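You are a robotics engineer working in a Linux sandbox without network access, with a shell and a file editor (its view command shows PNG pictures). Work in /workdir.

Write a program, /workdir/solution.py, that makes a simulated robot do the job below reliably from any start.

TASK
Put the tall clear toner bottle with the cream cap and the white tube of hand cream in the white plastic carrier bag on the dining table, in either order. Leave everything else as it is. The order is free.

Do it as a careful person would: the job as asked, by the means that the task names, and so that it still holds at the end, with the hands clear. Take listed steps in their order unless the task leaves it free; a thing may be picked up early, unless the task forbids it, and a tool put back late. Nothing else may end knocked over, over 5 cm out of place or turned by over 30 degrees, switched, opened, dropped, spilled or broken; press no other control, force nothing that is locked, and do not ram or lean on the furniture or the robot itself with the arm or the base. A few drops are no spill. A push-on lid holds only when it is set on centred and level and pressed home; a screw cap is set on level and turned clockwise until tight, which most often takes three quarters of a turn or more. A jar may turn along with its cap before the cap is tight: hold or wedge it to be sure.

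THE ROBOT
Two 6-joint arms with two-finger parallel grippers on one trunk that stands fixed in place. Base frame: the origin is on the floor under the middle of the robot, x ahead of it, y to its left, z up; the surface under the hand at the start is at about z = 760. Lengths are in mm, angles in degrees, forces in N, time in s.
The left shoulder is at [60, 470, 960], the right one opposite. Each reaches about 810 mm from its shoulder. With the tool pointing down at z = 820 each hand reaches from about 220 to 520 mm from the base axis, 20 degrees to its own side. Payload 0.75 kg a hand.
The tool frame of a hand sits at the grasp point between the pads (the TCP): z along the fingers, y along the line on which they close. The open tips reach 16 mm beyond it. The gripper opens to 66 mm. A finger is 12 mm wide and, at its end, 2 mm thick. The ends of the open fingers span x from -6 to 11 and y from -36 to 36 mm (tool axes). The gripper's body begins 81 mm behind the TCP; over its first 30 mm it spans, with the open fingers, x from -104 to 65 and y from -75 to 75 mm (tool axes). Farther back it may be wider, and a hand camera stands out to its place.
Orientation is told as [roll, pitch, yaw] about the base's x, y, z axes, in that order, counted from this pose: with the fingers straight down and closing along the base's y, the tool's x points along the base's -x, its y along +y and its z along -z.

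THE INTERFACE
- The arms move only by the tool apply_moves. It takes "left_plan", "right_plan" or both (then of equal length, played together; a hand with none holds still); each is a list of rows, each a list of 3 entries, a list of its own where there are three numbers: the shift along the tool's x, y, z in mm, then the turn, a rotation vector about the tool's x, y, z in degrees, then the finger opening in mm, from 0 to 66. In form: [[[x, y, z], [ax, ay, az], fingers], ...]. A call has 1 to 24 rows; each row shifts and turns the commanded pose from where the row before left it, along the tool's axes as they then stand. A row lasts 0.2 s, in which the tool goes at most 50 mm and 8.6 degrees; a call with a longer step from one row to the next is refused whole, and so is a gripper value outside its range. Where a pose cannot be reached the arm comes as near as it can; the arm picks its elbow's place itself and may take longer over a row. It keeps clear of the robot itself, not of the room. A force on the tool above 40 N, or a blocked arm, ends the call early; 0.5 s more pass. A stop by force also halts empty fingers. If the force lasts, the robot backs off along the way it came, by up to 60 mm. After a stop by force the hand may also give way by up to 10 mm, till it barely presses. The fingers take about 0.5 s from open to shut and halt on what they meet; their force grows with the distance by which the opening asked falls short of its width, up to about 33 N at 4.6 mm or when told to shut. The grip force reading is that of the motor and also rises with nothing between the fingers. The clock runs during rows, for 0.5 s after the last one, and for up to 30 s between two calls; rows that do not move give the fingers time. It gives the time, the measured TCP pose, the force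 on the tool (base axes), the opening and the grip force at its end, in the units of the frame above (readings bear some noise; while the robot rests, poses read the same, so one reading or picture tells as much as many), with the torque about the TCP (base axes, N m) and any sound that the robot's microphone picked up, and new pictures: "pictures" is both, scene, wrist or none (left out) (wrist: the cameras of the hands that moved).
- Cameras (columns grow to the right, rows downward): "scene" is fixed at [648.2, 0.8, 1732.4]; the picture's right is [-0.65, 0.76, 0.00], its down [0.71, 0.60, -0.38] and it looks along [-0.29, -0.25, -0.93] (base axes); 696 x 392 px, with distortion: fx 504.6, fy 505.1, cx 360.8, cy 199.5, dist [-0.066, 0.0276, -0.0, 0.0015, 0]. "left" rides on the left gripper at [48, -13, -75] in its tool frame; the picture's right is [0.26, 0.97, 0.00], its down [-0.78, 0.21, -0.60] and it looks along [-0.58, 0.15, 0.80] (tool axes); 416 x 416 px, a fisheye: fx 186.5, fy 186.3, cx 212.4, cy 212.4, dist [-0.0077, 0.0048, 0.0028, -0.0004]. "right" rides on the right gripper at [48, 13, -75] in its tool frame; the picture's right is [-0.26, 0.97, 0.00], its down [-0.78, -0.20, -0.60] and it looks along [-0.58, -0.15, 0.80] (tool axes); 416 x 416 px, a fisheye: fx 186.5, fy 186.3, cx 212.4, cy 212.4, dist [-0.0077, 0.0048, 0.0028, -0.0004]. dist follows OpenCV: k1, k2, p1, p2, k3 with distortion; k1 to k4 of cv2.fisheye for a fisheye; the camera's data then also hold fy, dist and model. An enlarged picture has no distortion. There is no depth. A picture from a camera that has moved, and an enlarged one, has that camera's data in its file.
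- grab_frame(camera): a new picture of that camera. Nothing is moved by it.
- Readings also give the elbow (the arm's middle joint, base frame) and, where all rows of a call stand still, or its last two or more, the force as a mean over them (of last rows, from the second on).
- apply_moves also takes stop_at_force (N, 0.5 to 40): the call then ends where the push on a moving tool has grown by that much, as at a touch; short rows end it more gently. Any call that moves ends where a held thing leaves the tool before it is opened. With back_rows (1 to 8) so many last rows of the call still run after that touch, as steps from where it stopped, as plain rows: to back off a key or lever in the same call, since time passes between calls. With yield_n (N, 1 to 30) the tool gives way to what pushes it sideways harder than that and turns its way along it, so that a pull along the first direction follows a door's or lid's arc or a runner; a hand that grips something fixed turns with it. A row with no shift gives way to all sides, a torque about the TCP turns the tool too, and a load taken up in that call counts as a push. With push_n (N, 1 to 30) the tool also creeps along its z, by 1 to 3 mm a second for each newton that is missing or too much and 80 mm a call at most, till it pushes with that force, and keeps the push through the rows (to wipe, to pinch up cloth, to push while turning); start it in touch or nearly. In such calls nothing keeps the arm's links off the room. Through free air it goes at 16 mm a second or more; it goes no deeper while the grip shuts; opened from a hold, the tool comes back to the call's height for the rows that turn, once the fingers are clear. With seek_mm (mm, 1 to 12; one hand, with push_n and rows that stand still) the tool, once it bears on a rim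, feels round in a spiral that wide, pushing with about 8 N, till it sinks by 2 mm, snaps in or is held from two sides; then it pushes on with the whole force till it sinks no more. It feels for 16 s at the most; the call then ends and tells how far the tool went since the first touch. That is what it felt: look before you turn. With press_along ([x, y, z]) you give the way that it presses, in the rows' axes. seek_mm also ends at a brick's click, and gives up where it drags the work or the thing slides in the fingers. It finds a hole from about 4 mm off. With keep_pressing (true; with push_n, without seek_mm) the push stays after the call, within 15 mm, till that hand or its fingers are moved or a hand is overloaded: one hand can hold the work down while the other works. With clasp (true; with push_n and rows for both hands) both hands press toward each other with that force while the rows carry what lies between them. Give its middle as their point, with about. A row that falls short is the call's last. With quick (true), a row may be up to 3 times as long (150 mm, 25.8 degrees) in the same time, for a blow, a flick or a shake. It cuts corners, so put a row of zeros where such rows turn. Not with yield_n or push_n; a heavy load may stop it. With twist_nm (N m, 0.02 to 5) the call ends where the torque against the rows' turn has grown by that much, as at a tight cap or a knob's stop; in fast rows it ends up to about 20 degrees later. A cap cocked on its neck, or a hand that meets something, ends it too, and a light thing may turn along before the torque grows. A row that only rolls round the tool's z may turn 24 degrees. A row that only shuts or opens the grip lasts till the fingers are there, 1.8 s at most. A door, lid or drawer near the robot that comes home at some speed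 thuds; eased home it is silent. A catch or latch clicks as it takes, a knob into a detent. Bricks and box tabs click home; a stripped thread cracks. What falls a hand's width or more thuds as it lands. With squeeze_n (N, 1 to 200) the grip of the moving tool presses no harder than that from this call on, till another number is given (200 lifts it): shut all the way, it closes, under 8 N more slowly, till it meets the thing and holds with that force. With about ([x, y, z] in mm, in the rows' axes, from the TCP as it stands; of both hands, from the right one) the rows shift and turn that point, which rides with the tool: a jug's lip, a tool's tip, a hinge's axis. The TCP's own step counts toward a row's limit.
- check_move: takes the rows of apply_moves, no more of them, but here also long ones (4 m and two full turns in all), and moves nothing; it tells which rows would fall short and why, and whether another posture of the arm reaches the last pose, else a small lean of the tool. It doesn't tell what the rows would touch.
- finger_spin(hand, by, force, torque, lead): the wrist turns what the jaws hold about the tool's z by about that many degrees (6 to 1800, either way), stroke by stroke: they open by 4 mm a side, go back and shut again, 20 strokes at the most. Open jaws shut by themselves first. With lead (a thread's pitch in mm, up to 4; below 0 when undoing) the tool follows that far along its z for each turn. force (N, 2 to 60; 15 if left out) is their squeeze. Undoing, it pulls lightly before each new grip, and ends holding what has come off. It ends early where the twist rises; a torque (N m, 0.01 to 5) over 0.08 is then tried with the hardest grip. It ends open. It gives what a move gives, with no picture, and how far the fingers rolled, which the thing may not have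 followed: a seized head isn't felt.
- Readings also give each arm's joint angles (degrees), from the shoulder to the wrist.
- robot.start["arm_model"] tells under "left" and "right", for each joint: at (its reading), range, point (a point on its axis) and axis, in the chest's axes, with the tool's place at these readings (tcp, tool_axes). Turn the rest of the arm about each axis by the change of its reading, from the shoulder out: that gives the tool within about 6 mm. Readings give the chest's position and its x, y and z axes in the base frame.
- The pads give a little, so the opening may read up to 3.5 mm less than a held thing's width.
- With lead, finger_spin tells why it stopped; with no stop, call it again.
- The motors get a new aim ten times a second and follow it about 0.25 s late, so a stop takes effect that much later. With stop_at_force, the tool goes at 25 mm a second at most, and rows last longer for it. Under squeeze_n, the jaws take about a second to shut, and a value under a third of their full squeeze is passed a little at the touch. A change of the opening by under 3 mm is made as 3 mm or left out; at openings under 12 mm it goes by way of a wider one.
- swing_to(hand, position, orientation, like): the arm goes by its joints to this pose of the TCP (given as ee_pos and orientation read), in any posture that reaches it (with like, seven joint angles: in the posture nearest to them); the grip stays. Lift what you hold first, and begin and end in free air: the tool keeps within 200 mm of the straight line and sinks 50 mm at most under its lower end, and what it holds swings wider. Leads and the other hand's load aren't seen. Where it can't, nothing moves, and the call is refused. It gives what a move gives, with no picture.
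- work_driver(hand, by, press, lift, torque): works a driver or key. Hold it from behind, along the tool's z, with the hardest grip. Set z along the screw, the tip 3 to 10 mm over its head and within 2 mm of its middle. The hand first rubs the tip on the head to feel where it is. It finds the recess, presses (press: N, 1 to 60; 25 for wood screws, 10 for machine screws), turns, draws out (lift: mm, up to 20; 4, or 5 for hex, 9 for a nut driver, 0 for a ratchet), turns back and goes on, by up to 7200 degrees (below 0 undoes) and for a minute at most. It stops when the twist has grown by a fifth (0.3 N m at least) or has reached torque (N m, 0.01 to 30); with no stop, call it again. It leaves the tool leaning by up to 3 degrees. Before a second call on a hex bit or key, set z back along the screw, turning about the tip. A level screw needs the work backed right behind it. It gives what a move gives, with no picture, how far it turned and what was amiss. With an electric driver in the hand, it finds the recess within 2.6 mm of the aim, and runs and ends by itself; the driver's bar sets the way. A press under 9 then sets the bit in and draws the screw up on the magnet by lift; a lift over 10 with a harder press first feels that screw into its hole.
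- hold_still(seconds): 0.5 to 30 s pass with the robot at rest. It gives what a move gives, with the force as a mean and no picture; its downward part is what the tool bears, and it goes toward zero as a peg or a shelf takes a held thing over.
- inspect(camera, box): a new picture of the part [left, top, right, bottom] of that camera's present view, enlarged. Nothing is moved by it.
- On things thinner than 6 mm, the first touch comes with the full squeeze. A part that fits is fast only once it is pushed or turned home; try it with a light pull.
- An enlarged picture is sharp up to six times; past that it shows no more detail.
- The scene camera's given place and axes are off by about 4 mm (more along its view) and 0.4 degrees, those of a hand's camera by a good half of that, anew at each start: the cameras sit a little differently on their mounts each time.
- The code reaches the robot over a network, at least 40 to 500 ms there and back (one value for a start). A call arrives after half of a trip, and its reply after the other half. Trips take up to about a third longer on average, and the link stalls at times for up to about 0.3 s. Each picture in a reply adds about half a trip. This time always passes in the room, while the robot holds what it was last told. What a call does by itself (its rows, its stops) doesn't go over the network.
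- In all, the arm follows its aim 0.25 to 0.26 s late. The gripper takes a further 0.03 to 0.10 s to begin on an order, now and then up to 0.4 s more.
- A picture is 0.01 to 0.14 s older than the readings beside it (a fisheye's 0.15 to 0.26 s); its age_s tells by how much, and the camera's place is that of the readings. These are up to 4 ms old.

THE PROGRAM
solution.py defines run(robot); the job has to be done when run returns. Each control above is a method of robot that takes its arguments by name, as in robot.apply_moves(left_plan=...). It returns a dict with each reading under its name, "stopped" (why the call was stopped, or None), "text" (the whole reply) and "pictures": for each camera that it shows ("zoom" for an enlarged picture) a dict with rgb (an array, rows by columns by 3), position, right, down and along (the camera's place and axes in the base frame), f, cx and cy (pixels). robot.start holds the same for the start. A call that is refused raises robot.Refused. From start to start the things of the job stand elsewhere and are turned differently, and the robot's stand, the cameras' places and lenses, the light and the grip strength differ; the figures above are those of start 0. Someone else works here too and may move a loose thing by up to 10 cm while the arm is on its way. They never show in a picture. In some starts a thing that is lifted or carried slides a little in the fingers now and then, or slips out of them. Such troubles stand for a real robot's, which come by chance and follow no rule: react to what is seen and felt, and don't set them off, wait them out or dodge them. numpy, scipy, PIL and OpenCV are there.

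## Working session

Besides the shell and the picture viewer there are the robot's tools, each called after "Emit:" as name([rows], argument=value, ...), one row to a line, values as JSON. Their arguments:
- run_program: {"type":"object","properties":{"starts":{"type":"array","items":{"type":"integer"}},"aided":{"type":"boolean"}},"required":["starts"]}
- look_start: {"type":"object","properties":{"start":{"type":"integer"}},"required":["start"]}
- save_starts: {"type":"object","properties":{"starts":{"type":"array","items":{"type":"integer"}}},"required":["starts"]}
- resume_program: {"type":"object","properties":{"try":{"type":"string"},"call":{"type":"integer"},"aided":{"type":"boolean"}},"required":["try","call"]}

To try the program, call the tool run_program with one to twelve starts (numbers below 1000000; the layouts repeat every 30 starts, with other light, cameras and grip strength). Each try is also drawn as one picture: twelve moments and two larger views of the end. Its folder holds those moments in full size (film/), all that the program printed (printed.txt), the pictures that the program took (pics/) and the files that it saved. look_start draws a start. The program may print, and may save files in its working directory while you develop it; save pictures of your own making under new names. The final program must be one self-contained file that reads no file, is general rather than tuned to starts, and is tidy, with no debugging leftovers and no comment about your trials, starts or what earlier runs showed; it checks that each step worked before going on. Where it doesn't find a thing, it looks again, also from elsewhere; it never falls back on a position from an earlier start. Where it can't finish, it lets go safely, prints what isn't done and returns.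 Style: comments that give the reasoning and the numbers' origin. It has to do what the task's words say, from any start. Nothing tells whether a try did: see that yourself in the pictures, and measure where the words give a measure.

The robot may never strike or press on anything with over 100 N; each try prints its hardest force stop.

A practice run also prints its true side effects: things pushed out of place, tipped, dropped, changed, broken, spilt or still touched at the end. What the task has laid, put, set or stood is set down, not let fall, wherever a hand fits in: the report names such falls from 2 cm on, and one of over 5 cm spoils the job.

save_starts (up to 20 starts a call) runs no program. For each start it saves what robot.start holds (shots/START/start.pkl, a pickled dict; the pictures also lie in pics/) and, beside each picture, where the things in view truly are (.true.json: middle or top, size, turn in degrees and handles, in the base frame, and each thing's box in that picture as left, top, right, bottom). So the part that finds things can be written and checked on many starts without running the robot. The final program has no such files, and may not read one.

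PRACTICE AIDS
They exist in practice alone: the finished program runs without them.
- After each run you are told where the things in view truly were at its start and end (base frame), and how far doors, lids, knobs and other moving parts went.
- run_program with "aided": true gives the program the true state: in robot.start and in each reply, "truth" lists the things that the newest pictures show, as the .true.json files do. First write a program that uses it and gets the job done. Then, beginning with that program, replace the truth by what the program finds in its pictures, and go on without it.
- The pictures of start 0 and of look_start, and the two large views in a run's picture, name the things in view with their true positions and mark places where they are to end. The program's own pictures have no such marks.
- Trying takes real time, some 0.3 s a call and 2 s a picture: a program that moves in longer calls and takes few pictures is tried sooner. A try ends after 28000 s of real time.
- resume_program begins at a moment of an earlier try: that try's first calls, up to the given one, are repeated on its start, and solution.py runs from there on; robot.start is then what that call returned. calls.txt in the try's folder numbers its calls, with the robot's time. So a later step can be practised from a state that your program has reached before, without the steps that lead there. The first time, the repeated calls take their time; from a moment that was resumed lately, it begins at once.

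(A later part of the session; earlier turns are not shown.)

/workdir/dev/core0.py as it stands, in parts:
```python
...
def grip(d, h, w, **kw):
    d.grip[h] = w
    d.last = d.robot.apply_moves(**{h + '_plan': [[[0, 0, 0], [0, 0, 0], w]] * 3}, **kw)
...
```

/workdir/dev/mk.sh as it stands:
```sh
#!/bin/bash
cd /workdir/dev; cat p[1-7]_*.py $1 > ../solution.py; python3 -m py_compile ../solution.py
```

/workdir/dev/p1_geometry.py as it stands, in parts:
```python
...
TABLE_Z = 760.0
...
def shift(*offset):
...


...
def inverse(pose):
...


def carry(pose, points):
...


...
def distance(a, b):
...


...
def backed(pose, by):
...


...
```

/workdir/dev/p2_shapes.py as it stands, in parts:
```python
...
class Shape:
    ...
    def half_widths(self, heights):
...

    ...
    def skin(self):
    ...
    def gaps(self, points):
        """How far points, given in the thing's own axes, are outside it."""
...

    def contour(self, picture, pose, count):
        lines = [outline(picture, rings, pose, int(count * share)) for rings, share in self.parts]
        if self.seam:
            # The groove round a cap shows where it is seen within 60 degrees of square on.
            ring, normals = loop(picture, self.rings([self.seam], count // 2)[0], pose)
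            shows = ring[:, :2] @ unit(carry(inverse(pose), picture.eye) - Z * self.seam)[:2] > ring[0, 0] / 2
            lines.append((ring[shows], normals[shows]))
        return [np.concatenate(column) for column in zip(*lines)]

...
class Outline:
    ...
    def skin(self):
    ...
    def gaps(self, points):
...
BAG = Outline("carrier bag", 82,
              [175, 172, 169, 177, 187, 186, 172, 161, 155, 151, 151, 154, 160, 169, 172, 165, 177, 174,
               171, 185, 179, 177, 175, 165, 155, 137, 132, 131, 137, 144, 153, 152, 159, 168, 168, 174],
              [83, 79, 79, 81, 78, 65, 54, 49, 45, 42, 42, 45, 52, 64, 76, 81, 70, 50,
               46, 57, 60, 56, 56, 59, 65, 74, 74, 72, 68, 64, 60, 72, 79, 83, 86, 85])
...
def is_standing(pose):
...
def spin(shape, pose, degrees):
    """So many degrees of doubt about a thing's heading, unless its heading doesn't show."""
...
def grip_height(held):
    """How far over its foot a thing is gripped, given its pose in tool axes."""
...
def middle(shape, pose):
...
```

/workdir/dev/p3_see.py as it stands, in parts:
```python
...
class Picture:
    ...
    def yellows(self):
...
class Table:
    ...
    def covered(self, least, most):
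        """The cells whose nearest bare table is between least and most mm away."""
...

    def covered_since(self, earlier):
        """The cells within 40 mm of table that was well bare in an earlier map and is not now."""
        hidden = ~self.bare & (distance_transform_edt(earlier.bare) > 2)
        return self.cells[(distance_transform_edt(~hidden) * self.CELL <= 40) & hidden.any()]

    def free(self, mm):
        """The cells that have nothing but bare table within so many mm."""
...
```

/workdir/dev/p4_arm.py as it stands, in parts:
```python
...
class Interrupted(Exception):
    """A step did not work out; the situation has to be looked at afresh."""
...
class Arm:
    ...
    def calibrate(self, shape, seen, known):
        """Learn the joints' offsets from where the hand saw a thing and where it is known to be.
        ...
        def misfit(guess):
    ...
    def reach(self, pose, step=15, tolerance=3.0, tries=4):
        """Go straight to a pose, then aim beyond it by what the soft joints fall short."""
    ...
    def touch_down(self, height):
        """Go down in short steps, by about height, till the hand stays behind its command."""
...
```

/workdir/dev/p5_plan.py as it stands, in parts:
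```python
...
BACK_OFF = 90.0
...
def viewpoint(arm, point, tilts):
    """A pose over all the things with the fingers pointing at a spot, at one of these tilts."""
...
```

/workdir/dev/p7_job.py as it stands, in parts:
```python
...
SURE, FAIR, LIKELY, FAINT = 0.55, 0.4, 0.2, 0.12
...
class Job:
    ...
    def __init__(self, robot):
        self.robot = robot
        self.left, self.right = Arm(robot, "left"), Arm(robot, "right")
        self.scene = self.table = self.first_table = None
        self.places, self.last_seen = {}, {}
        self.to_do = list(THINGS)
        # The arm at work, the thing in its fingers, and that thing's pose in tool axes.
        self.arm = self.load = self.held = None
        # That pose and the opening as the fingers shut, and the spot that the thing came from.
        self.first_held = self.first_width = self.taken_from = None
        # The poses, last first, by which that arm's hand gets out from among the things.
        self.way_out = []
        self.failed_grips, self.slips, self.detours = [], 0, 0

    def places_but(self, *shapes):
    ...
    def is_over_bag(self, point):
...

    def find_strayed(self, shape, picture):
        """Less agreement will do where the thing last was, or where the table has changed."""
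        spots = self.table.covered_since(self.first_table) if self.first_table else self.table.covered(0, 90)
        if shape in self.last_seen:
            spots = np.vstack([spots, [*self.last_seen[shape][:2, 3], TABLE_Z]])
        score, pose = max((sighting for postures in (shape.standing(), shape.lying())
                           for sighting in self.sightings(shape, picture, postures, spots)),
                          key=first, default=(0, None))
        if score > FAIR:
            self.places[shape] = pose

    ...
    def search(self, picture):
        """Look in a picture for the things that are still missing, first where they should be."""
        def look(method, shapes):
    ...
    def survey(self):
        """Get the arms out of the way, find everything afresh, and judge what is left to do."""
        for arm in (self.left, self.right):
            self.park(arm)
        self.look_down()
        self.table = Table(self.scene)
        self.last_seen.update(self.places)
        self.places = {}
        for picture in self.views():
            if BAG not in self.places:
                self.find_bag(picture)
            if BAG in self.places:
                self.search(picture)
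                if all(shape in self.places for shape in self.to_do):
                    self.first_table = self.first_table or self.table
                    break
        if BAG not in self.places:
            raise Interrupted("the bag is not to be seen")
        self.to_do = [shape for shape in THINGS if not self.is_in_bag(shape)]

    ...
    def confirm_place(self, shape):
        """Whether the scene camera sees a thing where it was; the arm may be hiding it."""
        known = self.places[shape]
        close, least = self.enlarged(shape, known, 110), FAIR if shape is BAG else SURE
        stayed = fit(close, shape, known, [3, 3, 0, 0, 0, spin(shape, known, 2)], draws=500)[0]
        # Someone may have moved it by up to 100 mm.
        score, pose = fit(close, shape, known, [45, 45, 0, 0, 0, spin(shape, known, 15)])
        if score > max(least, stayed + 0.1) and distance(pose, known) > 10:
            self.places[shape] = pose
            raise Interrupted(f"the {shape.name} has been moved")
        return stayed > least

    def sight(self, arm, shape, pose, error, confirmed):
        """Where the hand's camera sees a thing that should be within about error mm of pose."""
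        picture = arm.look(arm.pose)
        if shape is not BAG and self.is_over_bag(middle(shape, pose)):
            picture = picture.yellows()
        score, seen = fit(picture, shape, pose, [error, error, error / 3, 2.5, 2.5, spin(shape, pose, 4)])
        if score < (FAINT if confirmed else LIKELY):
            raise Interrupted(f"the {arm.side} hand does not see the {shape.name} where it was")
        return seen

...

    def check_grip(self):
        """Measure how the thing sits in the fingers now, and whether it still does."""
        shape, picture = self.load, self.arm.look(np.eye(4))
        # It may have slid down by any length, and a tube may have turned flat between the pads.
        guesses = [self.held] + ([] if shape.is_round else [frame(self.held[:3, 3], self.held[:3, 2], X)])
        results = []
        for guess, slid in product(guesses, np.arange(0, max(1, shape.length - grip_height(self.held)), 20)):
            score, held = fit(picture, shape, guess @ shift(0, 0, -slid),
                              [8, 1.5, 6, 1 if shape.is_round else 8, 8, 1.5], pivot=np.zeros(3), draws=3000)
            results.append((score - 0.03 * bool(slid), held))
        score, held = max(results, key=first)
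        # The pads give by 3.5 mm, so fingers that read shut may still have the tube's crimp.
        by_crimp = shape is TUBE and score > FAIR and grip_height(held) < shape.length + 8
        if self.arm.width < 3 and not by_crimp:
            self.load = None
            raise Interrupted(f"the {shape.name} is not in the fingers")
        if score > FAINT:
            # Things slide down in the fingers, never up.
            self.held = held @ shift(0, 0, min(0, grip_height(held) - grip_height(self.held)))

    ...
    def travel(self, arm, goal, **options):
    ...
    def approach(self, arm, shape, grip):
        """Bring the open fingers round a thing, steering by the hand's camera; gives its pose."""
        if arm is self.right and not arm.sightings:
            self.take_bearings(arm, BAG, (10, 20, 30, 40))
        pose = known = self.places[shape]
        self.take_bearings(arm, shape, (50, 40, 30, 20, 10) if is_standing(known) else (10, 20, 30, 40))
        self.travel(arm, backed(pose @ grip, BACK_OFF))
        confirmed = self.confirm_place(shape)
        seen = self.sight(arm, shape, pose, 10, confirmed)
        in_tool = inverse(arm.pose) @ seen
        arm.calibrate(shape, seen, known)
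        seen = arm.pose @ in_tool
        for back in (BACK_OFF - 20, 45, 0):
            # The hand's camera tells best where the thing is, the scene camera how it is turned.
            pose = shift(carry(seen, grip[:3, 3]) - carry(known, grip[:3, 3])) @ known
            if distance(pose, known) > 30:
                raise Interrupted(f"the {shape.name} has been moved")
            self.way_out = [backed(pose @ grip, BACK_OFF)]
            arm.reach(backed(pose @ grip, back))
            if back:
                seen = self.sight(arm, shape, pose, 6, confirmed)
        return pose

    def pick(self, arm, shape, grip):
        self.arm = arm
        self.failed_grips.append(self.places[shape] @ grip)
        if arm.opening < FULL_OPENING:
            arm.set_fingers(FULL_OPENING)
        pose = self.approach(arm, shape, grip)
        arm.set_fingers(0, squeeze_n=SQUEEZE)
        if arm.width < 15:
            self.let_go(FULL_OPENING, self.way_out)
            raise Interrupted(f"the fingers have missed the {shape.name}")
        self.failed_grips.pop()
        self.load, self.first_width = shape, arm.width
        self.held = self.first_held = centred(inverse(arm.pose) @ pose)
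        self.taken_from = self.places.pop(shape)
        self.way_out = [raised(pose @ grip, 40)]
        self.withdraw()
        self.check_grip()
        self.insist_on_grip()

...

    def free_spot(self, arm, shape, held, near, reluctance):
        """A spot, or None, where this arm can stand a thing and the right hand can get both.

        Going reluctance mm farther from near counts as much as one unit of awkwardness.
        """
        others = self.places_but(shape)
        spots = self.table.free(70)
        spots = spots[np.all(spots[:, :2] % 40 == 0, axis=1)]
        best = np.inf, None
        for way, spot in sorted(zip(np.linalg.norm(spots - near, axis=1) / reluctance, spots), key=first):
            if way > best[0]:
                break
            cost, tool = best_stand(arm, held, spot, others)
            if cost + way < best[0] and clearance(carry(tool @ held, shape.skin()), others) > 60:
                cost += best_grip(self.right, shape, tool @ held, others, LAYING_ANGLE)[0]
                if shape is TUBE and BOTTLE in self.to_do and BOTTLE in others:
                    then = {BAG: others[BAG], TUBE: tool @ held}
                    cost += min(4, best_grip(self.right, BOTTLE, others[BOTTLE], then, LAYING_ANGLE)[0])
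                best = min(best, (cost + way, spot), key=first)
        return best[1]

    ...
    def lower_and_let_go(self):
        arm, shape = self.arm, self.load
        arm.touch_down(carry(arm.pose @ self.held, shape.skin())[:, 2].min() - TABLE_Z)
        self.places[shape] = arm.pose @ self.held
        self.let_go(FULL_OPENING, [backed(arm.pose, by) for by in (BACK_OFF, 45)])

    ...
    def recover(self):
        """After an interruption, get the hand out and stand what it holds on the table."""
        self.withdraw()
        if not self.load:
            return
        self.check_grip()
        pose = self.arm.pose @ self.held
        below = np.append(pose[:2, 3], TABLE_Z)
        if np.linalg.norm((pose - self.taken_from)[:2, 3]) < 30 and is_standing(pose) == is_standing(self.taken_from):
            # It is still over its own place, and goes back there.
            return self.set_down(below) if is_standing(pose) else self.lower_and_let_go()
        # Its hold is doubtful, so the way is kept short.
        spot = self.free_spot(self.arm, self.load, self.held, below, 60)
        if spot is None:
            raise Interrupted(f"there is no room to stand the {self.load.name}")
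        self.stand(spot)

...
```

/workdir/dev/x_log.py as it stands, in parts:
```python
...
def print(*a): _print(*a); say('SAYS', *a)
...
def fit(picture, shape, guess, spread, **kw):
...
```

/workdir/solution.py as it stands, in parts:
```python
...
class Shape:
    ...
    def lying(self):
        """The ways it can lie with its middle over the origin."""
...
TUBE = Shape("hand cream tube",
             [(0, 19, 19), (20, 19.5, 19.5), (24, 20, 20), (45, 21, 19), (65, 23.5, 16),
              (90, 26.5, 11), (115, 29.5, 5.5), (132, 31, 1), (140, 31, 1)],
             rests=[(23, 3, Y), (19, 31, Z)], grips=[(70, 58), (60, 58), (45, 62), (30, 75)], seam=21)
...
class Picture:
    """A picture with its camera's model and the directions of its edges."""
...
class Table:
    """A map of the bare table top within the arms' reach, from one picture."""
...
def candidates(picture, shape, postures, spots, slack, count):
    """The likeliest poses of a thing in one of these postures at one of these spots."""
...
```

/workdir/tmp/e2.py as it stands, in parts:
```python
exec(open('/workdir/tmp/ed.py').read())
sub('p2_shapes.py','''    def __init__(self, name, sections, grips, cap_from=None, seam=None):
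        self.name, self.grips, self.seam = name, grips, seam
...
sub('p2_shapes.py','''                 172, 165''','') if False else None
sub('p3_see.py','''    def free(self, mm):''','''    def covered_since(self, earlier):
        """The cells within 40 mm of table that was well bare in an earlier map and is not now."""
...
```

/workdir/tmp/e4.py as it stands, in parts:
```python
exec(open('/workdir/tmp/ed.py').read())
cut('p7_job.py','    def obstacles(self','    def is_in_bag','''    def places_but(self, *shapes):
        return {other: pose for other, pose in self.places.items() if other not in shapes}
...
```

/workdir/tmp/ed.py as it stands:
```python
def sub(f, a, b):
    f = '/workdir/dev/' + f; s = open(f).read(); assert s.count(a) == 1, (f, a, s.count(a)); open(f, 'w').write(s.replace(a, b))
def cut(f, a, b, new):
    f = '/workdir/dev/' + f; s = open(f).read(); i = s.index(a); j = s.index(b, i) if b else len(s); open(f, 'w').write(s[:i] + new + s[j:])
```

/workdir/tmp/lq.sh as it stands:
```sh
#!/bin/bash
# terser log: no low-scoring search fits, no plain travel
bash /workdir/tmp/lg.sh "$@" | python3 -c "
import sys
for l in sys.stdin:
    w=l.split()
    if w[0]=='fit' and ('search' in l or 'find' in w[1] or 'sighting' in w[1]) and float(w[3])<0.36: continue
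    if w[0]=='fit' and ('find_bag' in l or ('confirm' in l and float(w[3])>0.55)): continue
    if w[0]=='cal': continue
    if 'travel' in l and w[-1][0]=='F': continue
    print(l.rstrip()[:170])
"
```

```bash
cd /workdir; python3 - <<'P'
import glob,re
R=[]
for f in sorted(glob.glob('runs/01[7-9]_start*/log.txt')):
    prev=None
    for l in open(f):
        if l.startswith('PICK'): prev=None
        m=re.search(r'fit approach/sight (\w+) ([-\d.]+)',l)
        if m:
            s=float(m[2])
            if prev: R.append((round(s/prev,2),prev,s,m[1],f[5:-8]))
            prev=s
print(len(R),sorted(R)[:8])
P
cat > tmp/e5.py <<'P'
exec(open('/workdir/tmp/ed.py').read())
sub('p2_shapes.py','''    def contour(self, picture, pose, count):
        lines''','''    def misfit(self, height, opening):
        """By how much the fingers' opening disagrees with a grip at about that height."""
        wide, narrow = self.half_widths(height + np.array([-10, 0, 10]))
        # Pads and thing give by up to 6 mm.
        return max(0, opening - 2 * wide.max(), 2 * narrow.min() - 6 - opening)

    def contour(self, picture, pose, count):
        lines''')
sub('p7_job.py','''            results.append((score - 0.03 * bool(slid), held))
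''','''            results.append((score - 0.03 * bool(slid) - shape.misfit(grip_height(held), width) / 100, held))
''')
sub('p7_job.py','shape, picture = self.load, self.arm.look(np.eye(4))','shape, width, picture = self.load, self.arm.width, self.arm.look(np.eye(4))')
sub('p7_job.py','if self.arm.width < 3 and not by_crimp:','if width < 3 and not by_crimp:')
sub('p7_job.py','        if score > FAINT:\n','        if score > FAINT or shape.misfit(grip_height(self.held), width) > 3:\n')
sub('p7_job.py','''        arm.touch_down(carry(arm.pose @ self.held, shape.skin())[:, 2].min() - TABLE_Z)
''','''        # A stop by force on the way down is a touch as well.
        with suppress(Interrupted):
            arm.touch_down(carry(arm.pose @ self.held, shape.skin())[:, 2].min() - TABLE_Z)
''')
cut('p3_see.py','    def covered_since','    def free','''    def covered_since(self, earlier):
        """The covered cells within 60 mm of one that was well bare in an earlier map."""
        new = ~self.bare & (distance_transform_edt(earlier.bare) > 2)
        return self.cells[~self.bare & (distance_transform_edt(~new) * self.CELL <= 60) & new.any()]

''')
cut('p7_job.py','    def find_strayed','        score, pose = max((sighting','''    def find_strayed(self, shape, picture):
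        """Less agreement will do where the table has changed, or where the thing last was."""
        spots = self.table.covered(1, 90)
        if self.first_table:
            nearby = np.linalg.norm((spots - self.last_seen[shape][:3, 3])[:, :2], axis=1) < 20
            spots = np.vstack([self.table.covered_since(self.first_table), spots[nearby]])
        for other, pose in self.places_but(BAG).items():
            spots = spots[other.gaps(carry(inverse(pose), spots)) > 15]
''')
sub('p7_job.py','''                    self.first_table = self.first_table or self.table
''','''                    self.first_table = self.first_table or self.table
                    self.last_seen.update(self.places)
''')
cut('p7_job.py','    def sight(self','    def check_grip','''    def sight(self, arm, shape, pose, error, least):
        """(agreement, pose) from the hand's camera for a thing within about error mm of pose."""
        picture = arm.look(arm.pose)
        if shape is not BAG and self.is_over_bag(middle(shape, pose)):
            picture = picture.yellows()
        score, seen = fit(picture, shape, pose, [error, error, error / 3, 2.5, 2.5, spin(shape, pose, 4)])
        if score < least:
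            raise Interrupted(f"the {arm.side} hand does not see the {shape.name} where it was")
        return score, seen

    def calibrate_on(self, arm, shape, error):
        """Check with both cameras that a thing is in its place, and learn the arm's errors from it."""
        known = self.places[shape]
        score, seen = self.sight(arm, shape, known, error, FAINT if self.confirm_place(shape) else LIKELY)
        in_tool = inverse(arm.pose) @ seen
        arm.calibrate(shape, seen, known)
        return score, arm.pose @ in_tool

    def take_bearings(self, arm, shape, tilts):
        """Calibrate an arm from above, where its errors can't yet knock anything over."""
        self.travel(arm, viewpoint(arm, middle(shape, self.places[shape]), tilts))
        self.calibrate_on(arm, shape, 20)

''')
cut('p7_job.py','''        pose = known = self.places[shape]
''','    def pick','''        known = self.places[shape]
        self.take_bearings(arm, shape, (50, 40, 30, 20, 10) if is_standing(known) else (10, 20, 30, 40))
        for other in self.places_but(shape, BAG).keys() & self.to_do:
            self.confirm_place(other)
        self.travel(arm, backed(known @ grip, BACK_OFF))
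        score, seen = self.calibrate_on(arm, shape, 10)
        for back in (BACK_OFF - 20, 45, 0):
            # The hand's camera tells best where the thing is, the scene camera how it is turned.
            pose = shift(carry(seen, grip[:3, 3]) - carry(known, grip[:3, 3])) @ known
            if distance(pose, known) > 30:
                raise Interrupted(f"the {shape.name} has been moved")
            self.way_out = [backed(pose @ grip, BACK_OFF)]
            arm.reach(backed(pose @ grip, back))
            if back:
                # The view changes little from step to step, so half the agreement means it is gone.
                score, seen = self.sight(arm, shape, pose, 6, max(FAINT, score / 2))
        return pose

''')
P
python3 tmp/e5.py; bash dev/mk.sh x_log.py; grep -n "last_seen" dev/p7_job.py
```

```text
84 [(0.78, 0.36, 0.28, 'ton', '018_start4'), (0.79, 0.34, 0.27, 'han', '018_start7'), (0.81, 0.74, 0.6, 'ton', '019_start9'), (0.82, 0.28, 0.23, 'ton', '018_start9'), (0.82, 0.28, 0.23, 'ton', '019_start9'), (0.84, 0.55, 0.46, 'han', '018_start2'), (0.86, 0.7, 0.6, 'han', '019_start9'), (0.87, 0.68, 0.59, 'han', '019_start9')]
20:        self.places, self.last_seen = {}, {}
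66:        if BAG in self.last_seen:
68:            results.append(refined(self.last_seen[BAG], bonus=0.1))
91:            nearby = np.linalg.norm((spots - self.last_seen[shape][:3, 3])[:, :2], axis=1) < 20
141:        self.last_seen.update(self.places)
150:                    self.last_seen.update(self.places)
```

```bash
cd /workdir; cat > tmp/e6.py <<'P'
exec(open('/workdir/tmp/ed.py').read())
sub('p7_job.py','''        if self.first_table:
''','''        if shape in self.last_seen:
''')
sub('p7_job.py','''                    self.first_table = self.first_table or self.table
                    self.last_seen.update(self.places)
''','')
sub('p7_job.py','''        self.table = Table(self.scene)
''','''        self.table = Table(self.scene)
        self.first_table = self.first_table or self.table
''')
sub('p7_job.py','''        # That pose and the opening as the fingers shut, and the spot that the thing came from.
        self.first_held = self.first_width = self.taken_from = None
''','''        # That pose and the opening as they were when the fingers shut.
        self.first_held = self.first_width = None
''')
sub('p7_job.py','self.taken_from = self.places.pop(shape)','self.last_seen[shape] = self.places.pop(shape)')
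sub('p7_job.py','''        pose = self.arm.pose @ self.held
        below''','''        pose, origin = self.arm.pose @ self.held, self.last_seen[self.load]
        below''')
sub('p7_job.py','(pose - self.taken_from)[:2, 3]) < 30 and is_standing(pose) == is_standing(self.taken_from)','(pose - origin)[:2, 3]) < 30 and is_standing(pose) == is_standing(origin)')
P
python3 tmp/e6.py; bash dev/mk.sh x_log.py; python3 - <<'P'
exec(open('/workdir/tmp/lib.py').read())
p=Picture(pickle.load(open('shots/0/start.pkl','rb'))['pictures']['scene'],.7)
print(candidates(p,TUBE,TUBE.lying(),np.zeros((0,3)),4,6), Table(p).covered_since(Table(p)).shape)
P
python3 -m pyflakes solution.py 2>/dev/null | head
```

```text
[] (0, 3)
```

Emit:
run_program(starts=[101,106,111,113,115,117,118,120,122,119], aided=false)

```text
start 101: the program ran to its end; ended at 397 s after 373 calls; force stops 0; side effects: carrier bag was pushed out of place; picture: runs/020_start101/film.png
truly, at the start (base frame, mm): toner bottle middle [242.0, 140.0, 859.0], turned 87.0 degrees; plastic carrier bag middle [644.0, -247.0, 806.0]; hand cream tube middle [357.0, 240.0, 830.0], turned -37.0 degrees; toner bottle cap middle [242.0, 140.0, 953.0], turned 87.0 degrees
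truly, at the end (base frame, mm): plastic carrier bag middle [594.0, -320.0, 797.0]; hand cream tube middle [580.0, -245.0, 775.0], turned -163.0 degrees
truly, parts that move: wipe pack lid turns from 0 (shut) to 160 (open) degrees: -0 at the start, -0 to -0 on the way, -0 at the end
Looking again, because the carrier bag has been moved.
Looking again, because the fingers have missed the hand cream tube.
Looking again, because no hand has a clear grip on the hand cream tube.
Looking again, because no hand has a clear grip on the hand cream tube.
Looking again, because no hand has a clear grip on the hand cream tube.
Looking again, because no hand has a clear grip on the hand cream tube.
Looking again, because no hand has a clear grip on the hand cream tube.
Looking again, because no hand has a clear grip on the hand cream tube.
Looking again, because no hand has a clear grip on the hand cream tube.
Looking again, because no hand has a clear grip on the hand cream tube.
Looking again, because no hand has a clear grip on the hand cream tube.
The toner bottle is in the bag.
The hand cream tube is NOT in the bag.

start 106: the program ran to its end; ended at 239 s after 140 calls; force stops 0; side effects: none; picture: runs/020_start106/film.png
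truly, at the start (base frame, mm): toner bottle middle [396.0, 98.0, 859.0], turned -166.0 degrees; plastic carrier bag middle [644.0, -247.0, 806.0]; hand cream tube middle [544.0, 137.0, 830.0], turned -53.0 degrees; toner bottle cap middle [396.0, 98.0, 953.0], turned -166.0 degrees
truly, at the end (base frame, mm): toner bottle middle [610.0, -209.0, 784.0], turned 9.0 degrees; plastic carrier bag middle [630.0, -244.0, 799.0]; hand cream tube middle [544.0, -225.0, 773.0], turned -167.0 degrees
truly, parts that move: wipe pack lid turns from 0 (shut) to 160 (open) degrees: -0 at the start, -0 to -0 on the way, -0 at the end
The toner bottle is in the bag.
The hand cream tube is in the bag.

start 111: the program ran to its end; ended at 214 s after 141 calls; force stops 0; side effects: none; picture: runs/020_start111/film.png
truly, at the start (base frame, mm): toner bottle middle [356.0, 122.0, 859.0], turned -34.0 degrees; plastic carrier bag middle [644.0, -247.0, 806.0]; hand cream tube middle [345.0, 227.0, 830.0], turned -71.0 degrees; toner bottle cap middle [356.0, 122.0, 953.0], turned -34.0 degrees
truly, at the end (base frame, mm): toner bottle middle [621.0, -209.0, 784.0], turned -167.0 degrees; plastic carrier bag middle [636.0, -248.0, 796.0]; hand cream tube middle [567.0, -230.0, 773.0], turned -176.0 degrees
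truly, parts that move: wipe pack lid turns from 0 (shut) to 160 (open) degrees: -0 at the start, -0 to -0 on the way, -0 at the end
The toner bottle is in the bag.
The hand cream tube is in the bag.

start 113: the program ran to its end; ended at 230 s after 134 calls; force stops 0; side effects: none; picture: runs/020_start113/film.png
truly, at the start (base frame, mm): toner bottle middle [398.0, 128.0, 859.0], turned 178.0 degrees; plastic carrier bag middle [644.0, -297.0, 806.0]; hand cream tube middle [475.0, -47.0, 830.0], turned 97.0 degrees; toner bottle cap middle [398.0, 128.0, 953.0], turned 178.0 degrees
truly, at the end (base frame, mm): toner bottle middle [622.0, -266.0, 784.0], turned 11.0 degrees; plastic carrier bag middle [643.0, -292.0, 794.0]; hand cream tube middle [547.0, -279.0, 773.0], turned 13.0 degrees
truly, parts that move: wipe pack lid turns from 0 (shut) to 160 (open) degrees: -0 at the start, -0 to -0 on the way, -0 at the end
Looking again, because the hand cream tube has slipped in the fingers.
The toner bottle is in the bag.
The hand cream tube is in the bag.

start 115: the program ran to its end; ended at 163 s after 104 calls; force stops 0; side effects: none; picture: runs/020_start115/film.png
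truly, at the start (base frame, mm): toner bottle middle [257.0, 119.0, 859.0], turned 179.0 degrees; plastic carrier bag middle [644.0, -197.0, 806.0]; hand cream tube middle [445.0, 1.0, 830.0], turned -4.0 degrees; toner bottle cap middle [257.0, 119.0, 953.0], turned 180.0 degrees
truly, at the end (base frame, mm): toner bottle middle [612.0, -166.0, 784.0], turned 17.0 degrees; plastic carrier bag middle [624.0, -193.0, 796.0]; hand cream tube middle [556.0, -185.0, 773.0], turned -169.0 degrees
truly, parts that move: wipe pack lid turns from 0 (shut) to 160 (open) degrees: -0 at the start, -0 to -0 on the way, -0 at the end
The toner bottle is in the bag.
The hand cream tube is in the bag.

start 117: the program ran to its end; ended at 157 s after 96 calls; force stops 0; side effects: none; picture: runs/020_start117/film.png
truly, at the start (base frame, mm): toner bottle middle [367.0, 43.0, 859.0], turned -24.0 degrees; plastic carrier bag middle [644.0, -297.0, 806.0]; hand cream tube middle [351.0, 198.0, 830.0], turned -25.0 degrees; toner bottle cap middle [367.0, 43.0, 953.0], turned -24.0 degrees
truly, at the end (base frame, mm): toner bottle middle [632.0, -258.0, 783.0], turned -164.0 degrees; plastic carrier bag middle [646.0, -284.0, 795.0]; hand cream tube middle [564.0, -284.0, 773.0], turned -172.0 degrees
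truly, parts that move: wipe pack lid turns from 0 (shut) to 160 (open) degrees: -0 at the start, -0 to -0 on the way, -0 at the end
The toner bottle is in the bag.
The hand cream tube is in the bag.

start 118: the program ran to its end; ended at 324 s after 178 calls; force stops 0; side effects: none; picture: runs/020_start118/film.png
truly, at the start (base frame, mm): toner bottle middle [298.0, 20.0, 859.0], turned 70.0 degrees; plastic carrier bag middle [644.0, -197.0, 806.0]; hand cream tube middle [448.0, 119.0, 830.0], turned -143.0 degrees; toner bottle cap middle [298.0, 20.0, 953.0], turned 70.0 degrees
truly, at the end (base frame, mm): toner bottle middle [607.0, -164.0, 784.0], turned -178.0 degrees; plastic carrier bag middle [623.0, -204.0, 792.0]; hand cream tube middle [560.0, -171.0, 773.0], turned 2.0 degrees
truly, parts that move: wipe pack lid turns from 0 (shut) to 160 (open) degrees: -0 at the start, -0 to -0 on the way, -0 at the end
Looking again, because no hand has a clear grip on the hand cream tube.
Looking again, because the fingers have missed the hand cream tube.
Looking again, because the fingers have missed the hand cream tube.
The toner bottle is in the bag.
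The hand cream tube is in the bag.

start 120: the program ran to its end; ended at 172 s after 99 calls; force stops 0; side effects: none; picture: runs/020_start120/film.png
truly, at the start (base frame, mm): toner bottle middle [396.0, -16.0, 859.0], turned 67.0 degrees; plastic carrier bag middle [644.0, -298.0, 806.0]; hand cream tube middle [424.0, -142.0, 830.0], turned -74.0 degrees; toner bottle cap middle [396.0, -16.0, 953.0], turned 67.0 degrees
truly, at the end (base frame, mm): toner bottle middle [632.0, -259.0, 784.0], turned 18.0 degrees; plastic carrier bag middle [642.0, -293.0, 798.0]; hand cream tube middle [562.0, -278.0, 773.0], turned -164.0 degrees
The toner bottle is in the bag.
The hand cream tube is in the bag.

start 122: the program ran to its end; ended at 251 s after 142 calls; force stops 0; side effects: none; picture: runs/020_start122/film.png
truly, at the start (base frame, mm): toner bottle middle [315.0, -31.0, 859.0], turned -160.0 degrees; plastic carrier bag middle [644.0, -248.0, 806.0]; hand cream tube middle [412.0, 188.0, 830.0], turned 104.0 degrees; toner bottle cap middle [315.0, -31.0, 953.0], turned -160.0 degrees
truly, at the end (base frame, mm): toner bottle middle [626.0, -200.0, 784.0], turned 22.0 degrees; plastic carrier bag middle [637.0, -236.0, 795.0]; hand cream tube middle [568.0, -228.0, 773.0], turned 13.0 degrees
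truly, parts that move: wipe pack lid turns from 0 (shut) to 160 (open) degrees: -0 at the start, -0 to -0 on the way, -0 at the end
The toner bottle is in the bag.
The hand cream tube is in the bag.

start 119: the program ran to its end; ended at 247 s after 189 calls; force stops 0; side effects: none; picture: runs/020_start119/film.png
truly, at the start (base frame, mm): toner bottle middle [333.0, -114.0, 859.0], turned 151.0 degrees; plastic carrier bag middle [644.0, -248.0, 806.0]; hand cream tube middle [513.0, 66.0, 830.0], turned 93.0 degrees; toner bottle cap middle [333.0, -114.0, 953.0], turned 151.0 degrees
truly, at the end (base frame, mm): toner bottle middle [611.0, -217.0, 784.0], turned 15.0 degrees; plastic carrier bag middle [628.0, -254.0, 796.0]; hand cream tube middle [544.0, -229.0, 785.0], turned -19.0 degrees
truly, parts that move: wipe pack lid turns from 0 (shut) to 160 (open) degrees: -0 at the start, -0 to -0 on the way, -0 at the end
Looking again, because the hand cream tube has slipped in the fingers.
Looking again, because the right arm stopped in row 2 (right hand): the held thing left the tool; the commanded pose is now the measured one.
The toner bottle is in the bag.
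The hand cream tube is in the bag.
```

```bash
cd /workdir; bash tmp/lq.sh 020_start101 0 215 | cut -c1-150
```

```text
     fit find_sta/sighting ton 0.36 moved [1 -1 0]
     fit find_sta/sighting han 0.47 moved [2 2 0]
     fit find_sta/sighting han 0.45 moved [-5 1 0]
     fit find_sta/sighting han 0.48 moved [2 1 0]
     fit find_sta/sighting han 0.45 moved [-1 -1 0]
     fit find_sta/sighting han 0.41 moved [2 1 0]
     fit find_sta/sighting han 0.39 moved [0 0 0]
     fit find_str/sighting ton 0.43 moved [0 5 0]
     fit find_str/sighting ton 0.42 moved [0 -2 0]
     fit find_str/sighting ton 0.46 moved [-1 0 0]
     fit find_str/sighting ton 0.39 moved [1 3 0]
     fit find_str/sighting ton 0.45 moved [0 -1 0]
     fit find_str/sighting ton 0.43 moved [3 -3 0]
     fit find_str/sighting han 0.42 moved [-2 0 0]
     fit find_str/sighting han 0.42 moved [0 -2 0]
     fit find_str/sighting han 0.56 moved [-3 -6 0]
     fit find_str/sighting han 0.50 moved [-6 6 0]
     fit find_str/sighting han 0.51 moved [-1 0 0]
     fit find_str/sighting han 0.48 moved [0 0 0]
     fit find_str/sighting han 0.56 moved [8 4 0]
     fit find_str/sighting han 0.49 moved [0 -2 0]
SURVEY [('ton', '[-26 -193 24]'), ('han', '[197 -122 25]')] bag [658 -247 760] yaw -1 todo ['ton', 'han']
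PICK right toner bottle [537 -480 784] LYING angle 87 h 106 across 20 q [10 56 53 -21 70 -6] cost inf
SAYS Looking again, because the carrier bag has been moved.
     fit find_sta/sighting ton 0.89 moved [-4 0 0]
     fit find_sta/sighting han 0.92 moved [0 -1 0]
SURVEY [('ton', '[-395 386 100]'), ('han', '[-281 484 70]')] bag [638 -244 760] yaw 0 todo ['ton', 'han']
PICK right toner bottle [241 140 760] standing angle 60 h 104 across 28 q [60 50 69 74 50 -104] cost 2.13
     fit calibrat/sight car 0.72 moved [18 -5 4]
     fit calibrat/sight ton 0.43 moved [-8 1 7]
     fit calibrat/sight ton 0.36 moved [-1 4 4]
#31 t76 pick/approach r2 w66.0 [267 90 899] d[9 -17 7] F19
     fit approach/sight ton 0.39 moved [-2 1 0]
#33 t78 pick/approach r2 w66.0 [257 113 886] d[13 -20 8] F20
     fit approach/sight ton 0.40 moved [0 -1 0]
#35 t80 pick/approach r4 w66.0 [237 147 863] d[21 -32 18] F22
#36 t81 bag_it/pick r3 w42.9 [237 148 863] d[1 0 -5] F21
#37 t82 pick/withdraw r3 w42.9 [235 143 869] d[2 5 -11] F11
#38 t84 pick/withdraw r3 w42.9 [237 146 904] d[0 0 -6] F15
     fit pick/check_gr ton 0.36 moved [-3 -2 -2] s 100 off [3 -2 -4] ang 32
#40 t87 lay_in_b/carry_to r11 w42.9 [311 93 941] d[-74 54 -10] F10
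#41 t90 lay_in_b/carry_to r11 w42.9 [413 -3 948] d[-102 96 18] F11
#42 t93 lay_in_b/carry_to r11 w42.9 [501 -128 963] d[-87 125 7] F12
#43 t96 lay_in_b/carry_to r11 w42.9 [559 -277 996] d[-57 147 -9] F10
#44 t98 lay_in_b/carry_to r6 w42.9 [604 -309 972] d[-45 29 49] F27
     fit carry_to/check_gr ton 0.38 moved [-3 1 1] s 102 off [1 -1 -2] ang 31
#47 t100 bag_it/lay_in_b r1 w42.9 [612 -310 974] d[-1 1 -1] F31
#48 t102 bag_it/lay_in_b r8 w42.9 [611 -294 874] d[5 -16 104] F4
#49 t103 bag_it/lay_in_b r1 w42.9 [606 -296 860] d[6 0 11] F14
#50 t104 bag_it/lay_in_b r1 w42.9 [606 -300 860] d[3 -1 8] F8
#51 t105 bag_it/lay_in_b r3 w42.9 [602 -267 862] d[9 -35 15] F25
#52 t106 bag_it/lay_in_b r1 w42.9 [602 -264 850] d[4 -3 15] F19
#53 t107 bag_it/lay_in_b r3 w42.9 [598 -231 834] d[8 -32 18] F12
#54 t108 bag_it/lay_in_b r3 w42.9 [595 -213 818] d[5 -19 15] F6
#55 t110 bag_it/lay_in_b r4 w42.9 [591 -216 787] d[4 0 28] F6
#56 t111 lay_in_b/let_go r3 w57.0 [591 -216 786] d[2 -6 -5] F5
#57 t112 let_go/withdraw r2 w56.8 [586 -221 784] d[6 0 -2] F20
#58 t113 let_go/withdraw r2 w56.8 [590 -221 805] d[2 -5 -2] F15
#59 t115 let_go/withdraw r3 w56.8 [589 -241 833] d[7 17 -6] F25
#60 t116 let_go/withdraw r4 w56.8 [583 -274 878] d[10 29 -28] F24
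     fit search/find_in_ ton 0.37 moved [-2 2 -1]
     fit search/find_in_ ton 0.37 moved [-4 0 2]
     fit search/find_in_ ton 0.36 moved [2 3 1]
     fit find_sta/sighting ton 0.41 moved [-14 -1 0]
     fit find_sta/sighting ton 0.36 moved [15 -10 0]
     fit find_sta/sighting han 0.92 moved [0 -1 0]
SURVEY [('han', '[-216 524 70]')] bag [625 -259 760] yaw 6 todo ['han']
PICK left hand cream tube [355 239 760] standing angle 70 h 57 across 15 q [-15 49 91 -48 96 149] cost 0.81
     fit calibrat/sight han 0.73 moved [11 -13 6]
     fit calibrat/sight han 0.57 moved [-11 5 -6]
#90 t150 pick/approach l3 w66.0 [400 283 825] d[29 4 27] F21
#91 t151 pick/approach l2 w66.0 [403 279 839] d[0 3 -4] F14
     fit approach/sight han 0.51 moved [0 0 2]
#93 t153 pick/approach l2 w66.0 [387 266 836] d[20 13 14] F20
     fit approach/sight han 0.54 moved [-1 0 -2]
#95 t154 pick/approach l4 w66.0 [349 242 817] d[40 24 28] F18
#96 t156 move_alo/pick l3 w42.2 [349 241 818] d[2 0 9] F11
#97 t157 pick/withdraw l3 w42.2 [351 241 855] d[0 1 -29] F16
     fit pick/check_gr han 0.62 moved [-1 -1 -2] s 57 off [2 -1 -5] ang 18
#99 t162 stand/carry_to l11 w42.2 [359 223 926] d[-8 19 -62] F18
#100 t164 stand/carry_to l11 w42.2 [411 196 860] d[-54 27 70] F18
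#101 t169 stand/carry_to l19 w42.2 [445 76 984] d[-27 120 -118] F17
#102 t171 stand/carry_to l6 w42.2 [445 76 884] d[0 2 114] F6
     fit carry_to/check_gr han 0.53 moved [-1 1 1] s 57 off [1 0 -4] ang 18
#104 t174 stand/set_down l2 w42.2 [445 77 872] d[-1 0 6] F7
#105 t175 stand/set_down l4 w42.2 [438 79 833] d[4 0 34] F12
#106 t176 stand/set_down l1 w42.2 [443 76 839] d[-3 2 -6] F12
#107 t177 set_down/lower_an l1 w42.2 [444 76 834] d[1 0 4] F12
#108 t178 set_down/lower_an l1 w42.2 [443 77 828] d[1 -1 4] F11
#109 t178 set_down/lower_an l1 w42.2 [443 77 824] d[2 -1 4] F12
#110 t179 set_down/lower_an l1 w42.2 [443 76 820] d[1 -1 1] F13
#111 t180 set_down/lower_an l1 w42.2 [444 75 820] d[0 0 -3] F15
#112 t181 lower_an/let_go l3 w66.0 [444 76 817] d[0 0 -5] F11
#113 t183 let_go/withdraw l4 w66.0 [413 107 816] d[31 -31 -4] F16
#114 t184 let_go/withdraw l2 w66.0 [415 106 834] d[0 0 -5] F16
#115 t185 let_go/withdraw l4 w66.0 [386 137 848] d[29 -31 -2] F15
     fit search/find_in_ ton 0.38 moved [-2 1 -2]
     fit search/find_in_ ton 0.36 moved [4 -2 1]
     fit search/find_in_ ton 0.37 moved [-2 0 0]
     fit find_sta/sighting ton 0.38 moved [-12 -1 0]
     fit find_sta/sighting ton 0.38 moved [15 -11 0]
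     fit find_sta/sighting han 0.93 moved [-2 -2 0]
SURVEY [('han', '[-126 351 70]')] bag [620 -252 760] yaw 9 todo ['han']
PICK right hand cream tube [438 73 760] standing angle 70 h 57 across 85 q [55 51 85 0 -26 0] cost 0.00
#139 t209 bag_it/pick r3 w65.8 [295 -560 1096] d[2 0 4] F3
     fit calibrat/sight han 0.54 moved [9 17 -12]
     fit calibrat/sight han 0.55 moved [5 -3 -1]
#148 t222 pick/approach r2 w65.8 [403 24 840] d[-14 -15 7] F17
     fit approach/sight han 0.55 moved [1 0 -1]
#150 t223 pick/approach r2 w65.8 [417 41 830] d[-11 -18 5] F17
     fit approach/sight han 0.54 moved [0 2 1]
#152 t225 pick/approach r4 w65.8 [442 78 815] d[-22 -38 9] F20
#153 t226 bag_it/pick r3 w29.0 [443 78 815] d[2 -2 -5] F17
#154 t228 pick/withdraw r3 w29.0 [441 75 827] d[2 2 -18] F23
#155 t229 pick/withdraw r2 w29.0 [443 77 855] d[0 -2 -4] F21
     fit pick/check_gr han 0.44 moved [0 -1 -3] s 56 off [3 -1 -8] ang 18
#157 t233 lay_in_b/carry_to r11 w29.0 [498 2 911] d[-60 77 -32] F11
#158 t236 lay_in_b/carry_to r11 w29.0 [528 -153 980] d[-32 159 -40] F10
#159 t239 lay_in_b/carry_to r11 w29.0 [477 -324 1088] d[53 171 -82] F8
#160 t242 lay_in_b/carry_to r12 w29.0 [555 -294 930] d[-83 -35 176] F8
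     fit carry_to/check_gr han 0.38 moved [-2 0 1] s 55 off [2 -1 -7] ang 16
     fit lay_in_b/confirm_ car 0.23 moved [5 5 0]
     fit lay_in_b/confirm_ car 0.31 moved [78 12 0]
#163 t245 bag_it/lay_in_b r1 w29.0 [559 -300 924] d[0 1 2] F18
#164 t247 bag_it/lay_in_b r7 w29.0 [558 -289 836] d[3 -15 86] F7
#165 t248 bag_it/lay_in_b r3 w29.0 [544 -263 817] d[14 -28 15] F9
#166 t250 bag_it/lay_in_b r4 w29.0 [540 -241 808] d[7 -26 8] F5
#167 t251 bag_it/lay_in_b r4 w29.0 [537 -238 778] d[3 -7 25] F7
#168 t252 lay_in_b/let_go r3 w42.9 [536 -238 776] d[1 -5 -5] F12
#169 t254 let_go/withdraw r2 w42.9 [530 -242 777] d[6 -1 -6] F7
#170 t254 let_go/withdraw r2 w42.9 [536 -239 793] d[2 -5 2] F9
#171 t256 let_go/withdraw r3 w42.9 [542 -249 828] d[3 7 -11] F11
#172 t257 let_go/withdraw r4 w42.9 [547 -263 885] d[2 12 -35] F9
     fit search/find_in_ ton 0.39 moved [2 0 1]
     fit search/find_in_ ton 0.37 moved [3 -3 1]
     fit search/find_in_ han 0.46 moved [0 1 -1]
     fit search/find_in_ han 0.43 moved [-1 0 0]
     fit search/find_in_ han 0.44 moved [3 -2 1]
     fit search/find_in_ han 0.44 moved [4 -4 2]
     fit find_sta/sighting ton 0.39 moved [-11 -2 0]
     fit find_sta/sighting ton 0.36 moved [20 -11 0]
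SURVEY [('han', '[108 23 24]')] bag [584 -277 760] yaw 22 todo ['han']
PICK right hand cream tube [732 -255 778] LYING angle 45 h 61 across 70 q [30 62 51 -46 44 -78] cost inf
#192 t277 move_alo/pick r3 w66.0 [298 -561 1092] d[0 1 8] F7
     fit calibrat/confirm_ han 0.50 moved [0 -2 0]
     fit calibrat/confirm_ han 0.50 moved [0 -2 0]
     fit calibrat/sight han 0.20 moved [11 -3 1]
     fit calibrat/confirm_ han 0.17 moved [-1 -2 0]
     fit calibrat/confirm_ han 0.39 moved [-37 39 0]
     fit calibrat/sight han 0.29 moved [-3 2 -2]
#201 t289 pick/approach r2 w66.0 [635 -201 841] d[-10 -3 15] F22
#202 t290 pick/approach r1 w66.0 [638 -202 842] d[0 -1 -3] F4
#203 t290 pick/approach r1 w66.0 [637 -204 840] d[2 -3 -1] F7
     fit approach/sight han 0.30 moved [-2 -1 0]
#205 t292 pick/approach r2 w66.0 [646 -212 824] d[-10 2 13] F23
#206 t293 pick/approach r1 w66.0 [651 -209 822] d[0 -5 -2] F21
     fit approach/sight han 0.30 moved [2 -3 0]
#208 t295 pick/approach r4 w66.0 [683 -218 790] d[-28 6 28] F29
#209 t301 move_alo/pick r3 w1.8 [684 -220 789] d[3 -3 -2] F13
#210 t302 pick/let_go r3 w66.0 [684 -220 788] d[3 -3 -2] F28
#211 t304 let_go/withdraw r7 w66.0 [624 -205 832] d[64 -18 -44] F26
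#212 t305 let_go/withdraw r2 w66.0 [624 -205 856] d[2 -2 -3] F26
SAYS Looking again, because the fingers have missed the hand cream tube.
     fit search/find_in_ ton 0.38 moved [-2 2 1]
     fit find_sta/sighting ton 0.40 moved [-11 -1 0]
     fit find_sta/sighting han 0.70 moved [4 3 0]
SURVEY [('han', '[319 165 70]')] bag [584 -278 760] yaw 22 todo ['han']
SAYS Looking again, because no hand has a clear grip on the hand cream tube.
     fit search/find_in_ ton 0.39 moved [-2 -4 0]
     fit find_sta/sighting ton 0.40 moved [-15 -1 0]
     fit find_sta/sighting ton 0.37 moved [16 -11 0]
     fit find_sta/sighting han 0.70 moved [2 3 0]
SURVEY [('han', '[290 186 70]')] bag [592 -267 760] yaw 16 todo ['han']
SAYS Looking again, because no hand has a clear grip on the hand cream tube.
     fit search/find_in_ ton 0.39 moved [-2 -3 1]
     fit find_sta/sighting ton 0.38 moved [-11 -1 0]
     fit find_sta/sighting ton 0.38 moved [16 -11 0]
     fit find_sta/sighting han 0.71 moved [0 2 0]
SURVEY [('han', '[292 184 70]')] bag [592 -268 760] yaw 17 todo ['han']
SAYS Looking again, because no hand has a clear grip on the hand cream tube.
     fit search/find_in_ ton 0.38 moved [-3 -4 1]
     fit search/find_in_ ton 0.38 moved [2 -3 0]
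     fit find_sta/sighting ton 0.40 moved [-14 -1 0]
     fit find_sta/sighting ton 0.36 moved [21 -11 0]
     fit find_sta/sighting han 0.69 moved [0 3 0]
SURVEY [('han', '[320 165 70]')] bag [584 -279 760] yaw 22 todo ['han']
SAYS Looking again, because no hand has a clear grip on the hand cream tube.
     fit search/find_in_ ton 0.38 moved [-2 -4 0]
     fit find_sta/sighting ton 0.40 moved [-15 -1 0]
     fit find_sta/sighting han 0.68 moved [1 3 0]
SURVEY [('han', '[312 140 70]')] bag [602 -274 760] yaw 27 todo ['han']
SAYS Looking again, because no hand has a clear grip on the hand cream tube.
     fit search/find_in_ ton 0.38 moved [-2 0 0]
     fit find_sta/sighting ton 0.41 moved [-15 -1 0]
     fit find_sta/sighting ton 0.36 moved [19 -11 0]
     fit find_sta/sighting han 0.71 moved [0 3 0]
SURVEY [('han', '[315 139 70]')] bag [603 -274 760] yaw 27 todo ['han']
SAYS Looking again, because no hand has a clear grip on the hand cream tube.
     fit search/find_in_ ton 0.37 moved [-2 -3 1]
     fit find_sta/sighting ton 0.40 moved [-12 -2 0]
     fit find_sta/sighting ton 0.36 moved [20 -11 0]
     fit find_sta/sighting han 0.70 moved [0 3 0]
SURVEY [('han', '[352 97 70]')] bag [588 -289 760] yaw 35 todo ['han']
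SAYS Looking again, because no hand has a clear grip on the hand cream tube.
     fit search/find_in_ ton 0.37 moved [-1 1 -1]
     fit find_sta/sighting ton 0.41 moved [-13 -1 0]
     fit find_sta/sighting ton 0.36 moved [20 -11 0]
     fit find_sta/sighting han 0.69 moved [-4 3 0]
SURVEY [('han', '[350 98 70]')] bag [588 -289 760] yaw 35 todo ['han']
SAYS Looking again, because no hand has a clear grip on the hand cream tube.
     fit search/find_in_ ton 0.36 moved [-2 1 1]
     fit find_sta/sighting ton 0.40 moved [-15 -1 0]
     fit find_sta/sighting han 0.70 moved [1 2 0]
SURVEY [('han', '[352 97 70]')] bag [588 -289 760] yaw 35 todo ['han']
SAYS Looking again, because no hand has a clear grip on the hand cream tube.
SAYS The toner bottle is in the bag.
SAYS The hand cream tube is NOT in the bag.
```

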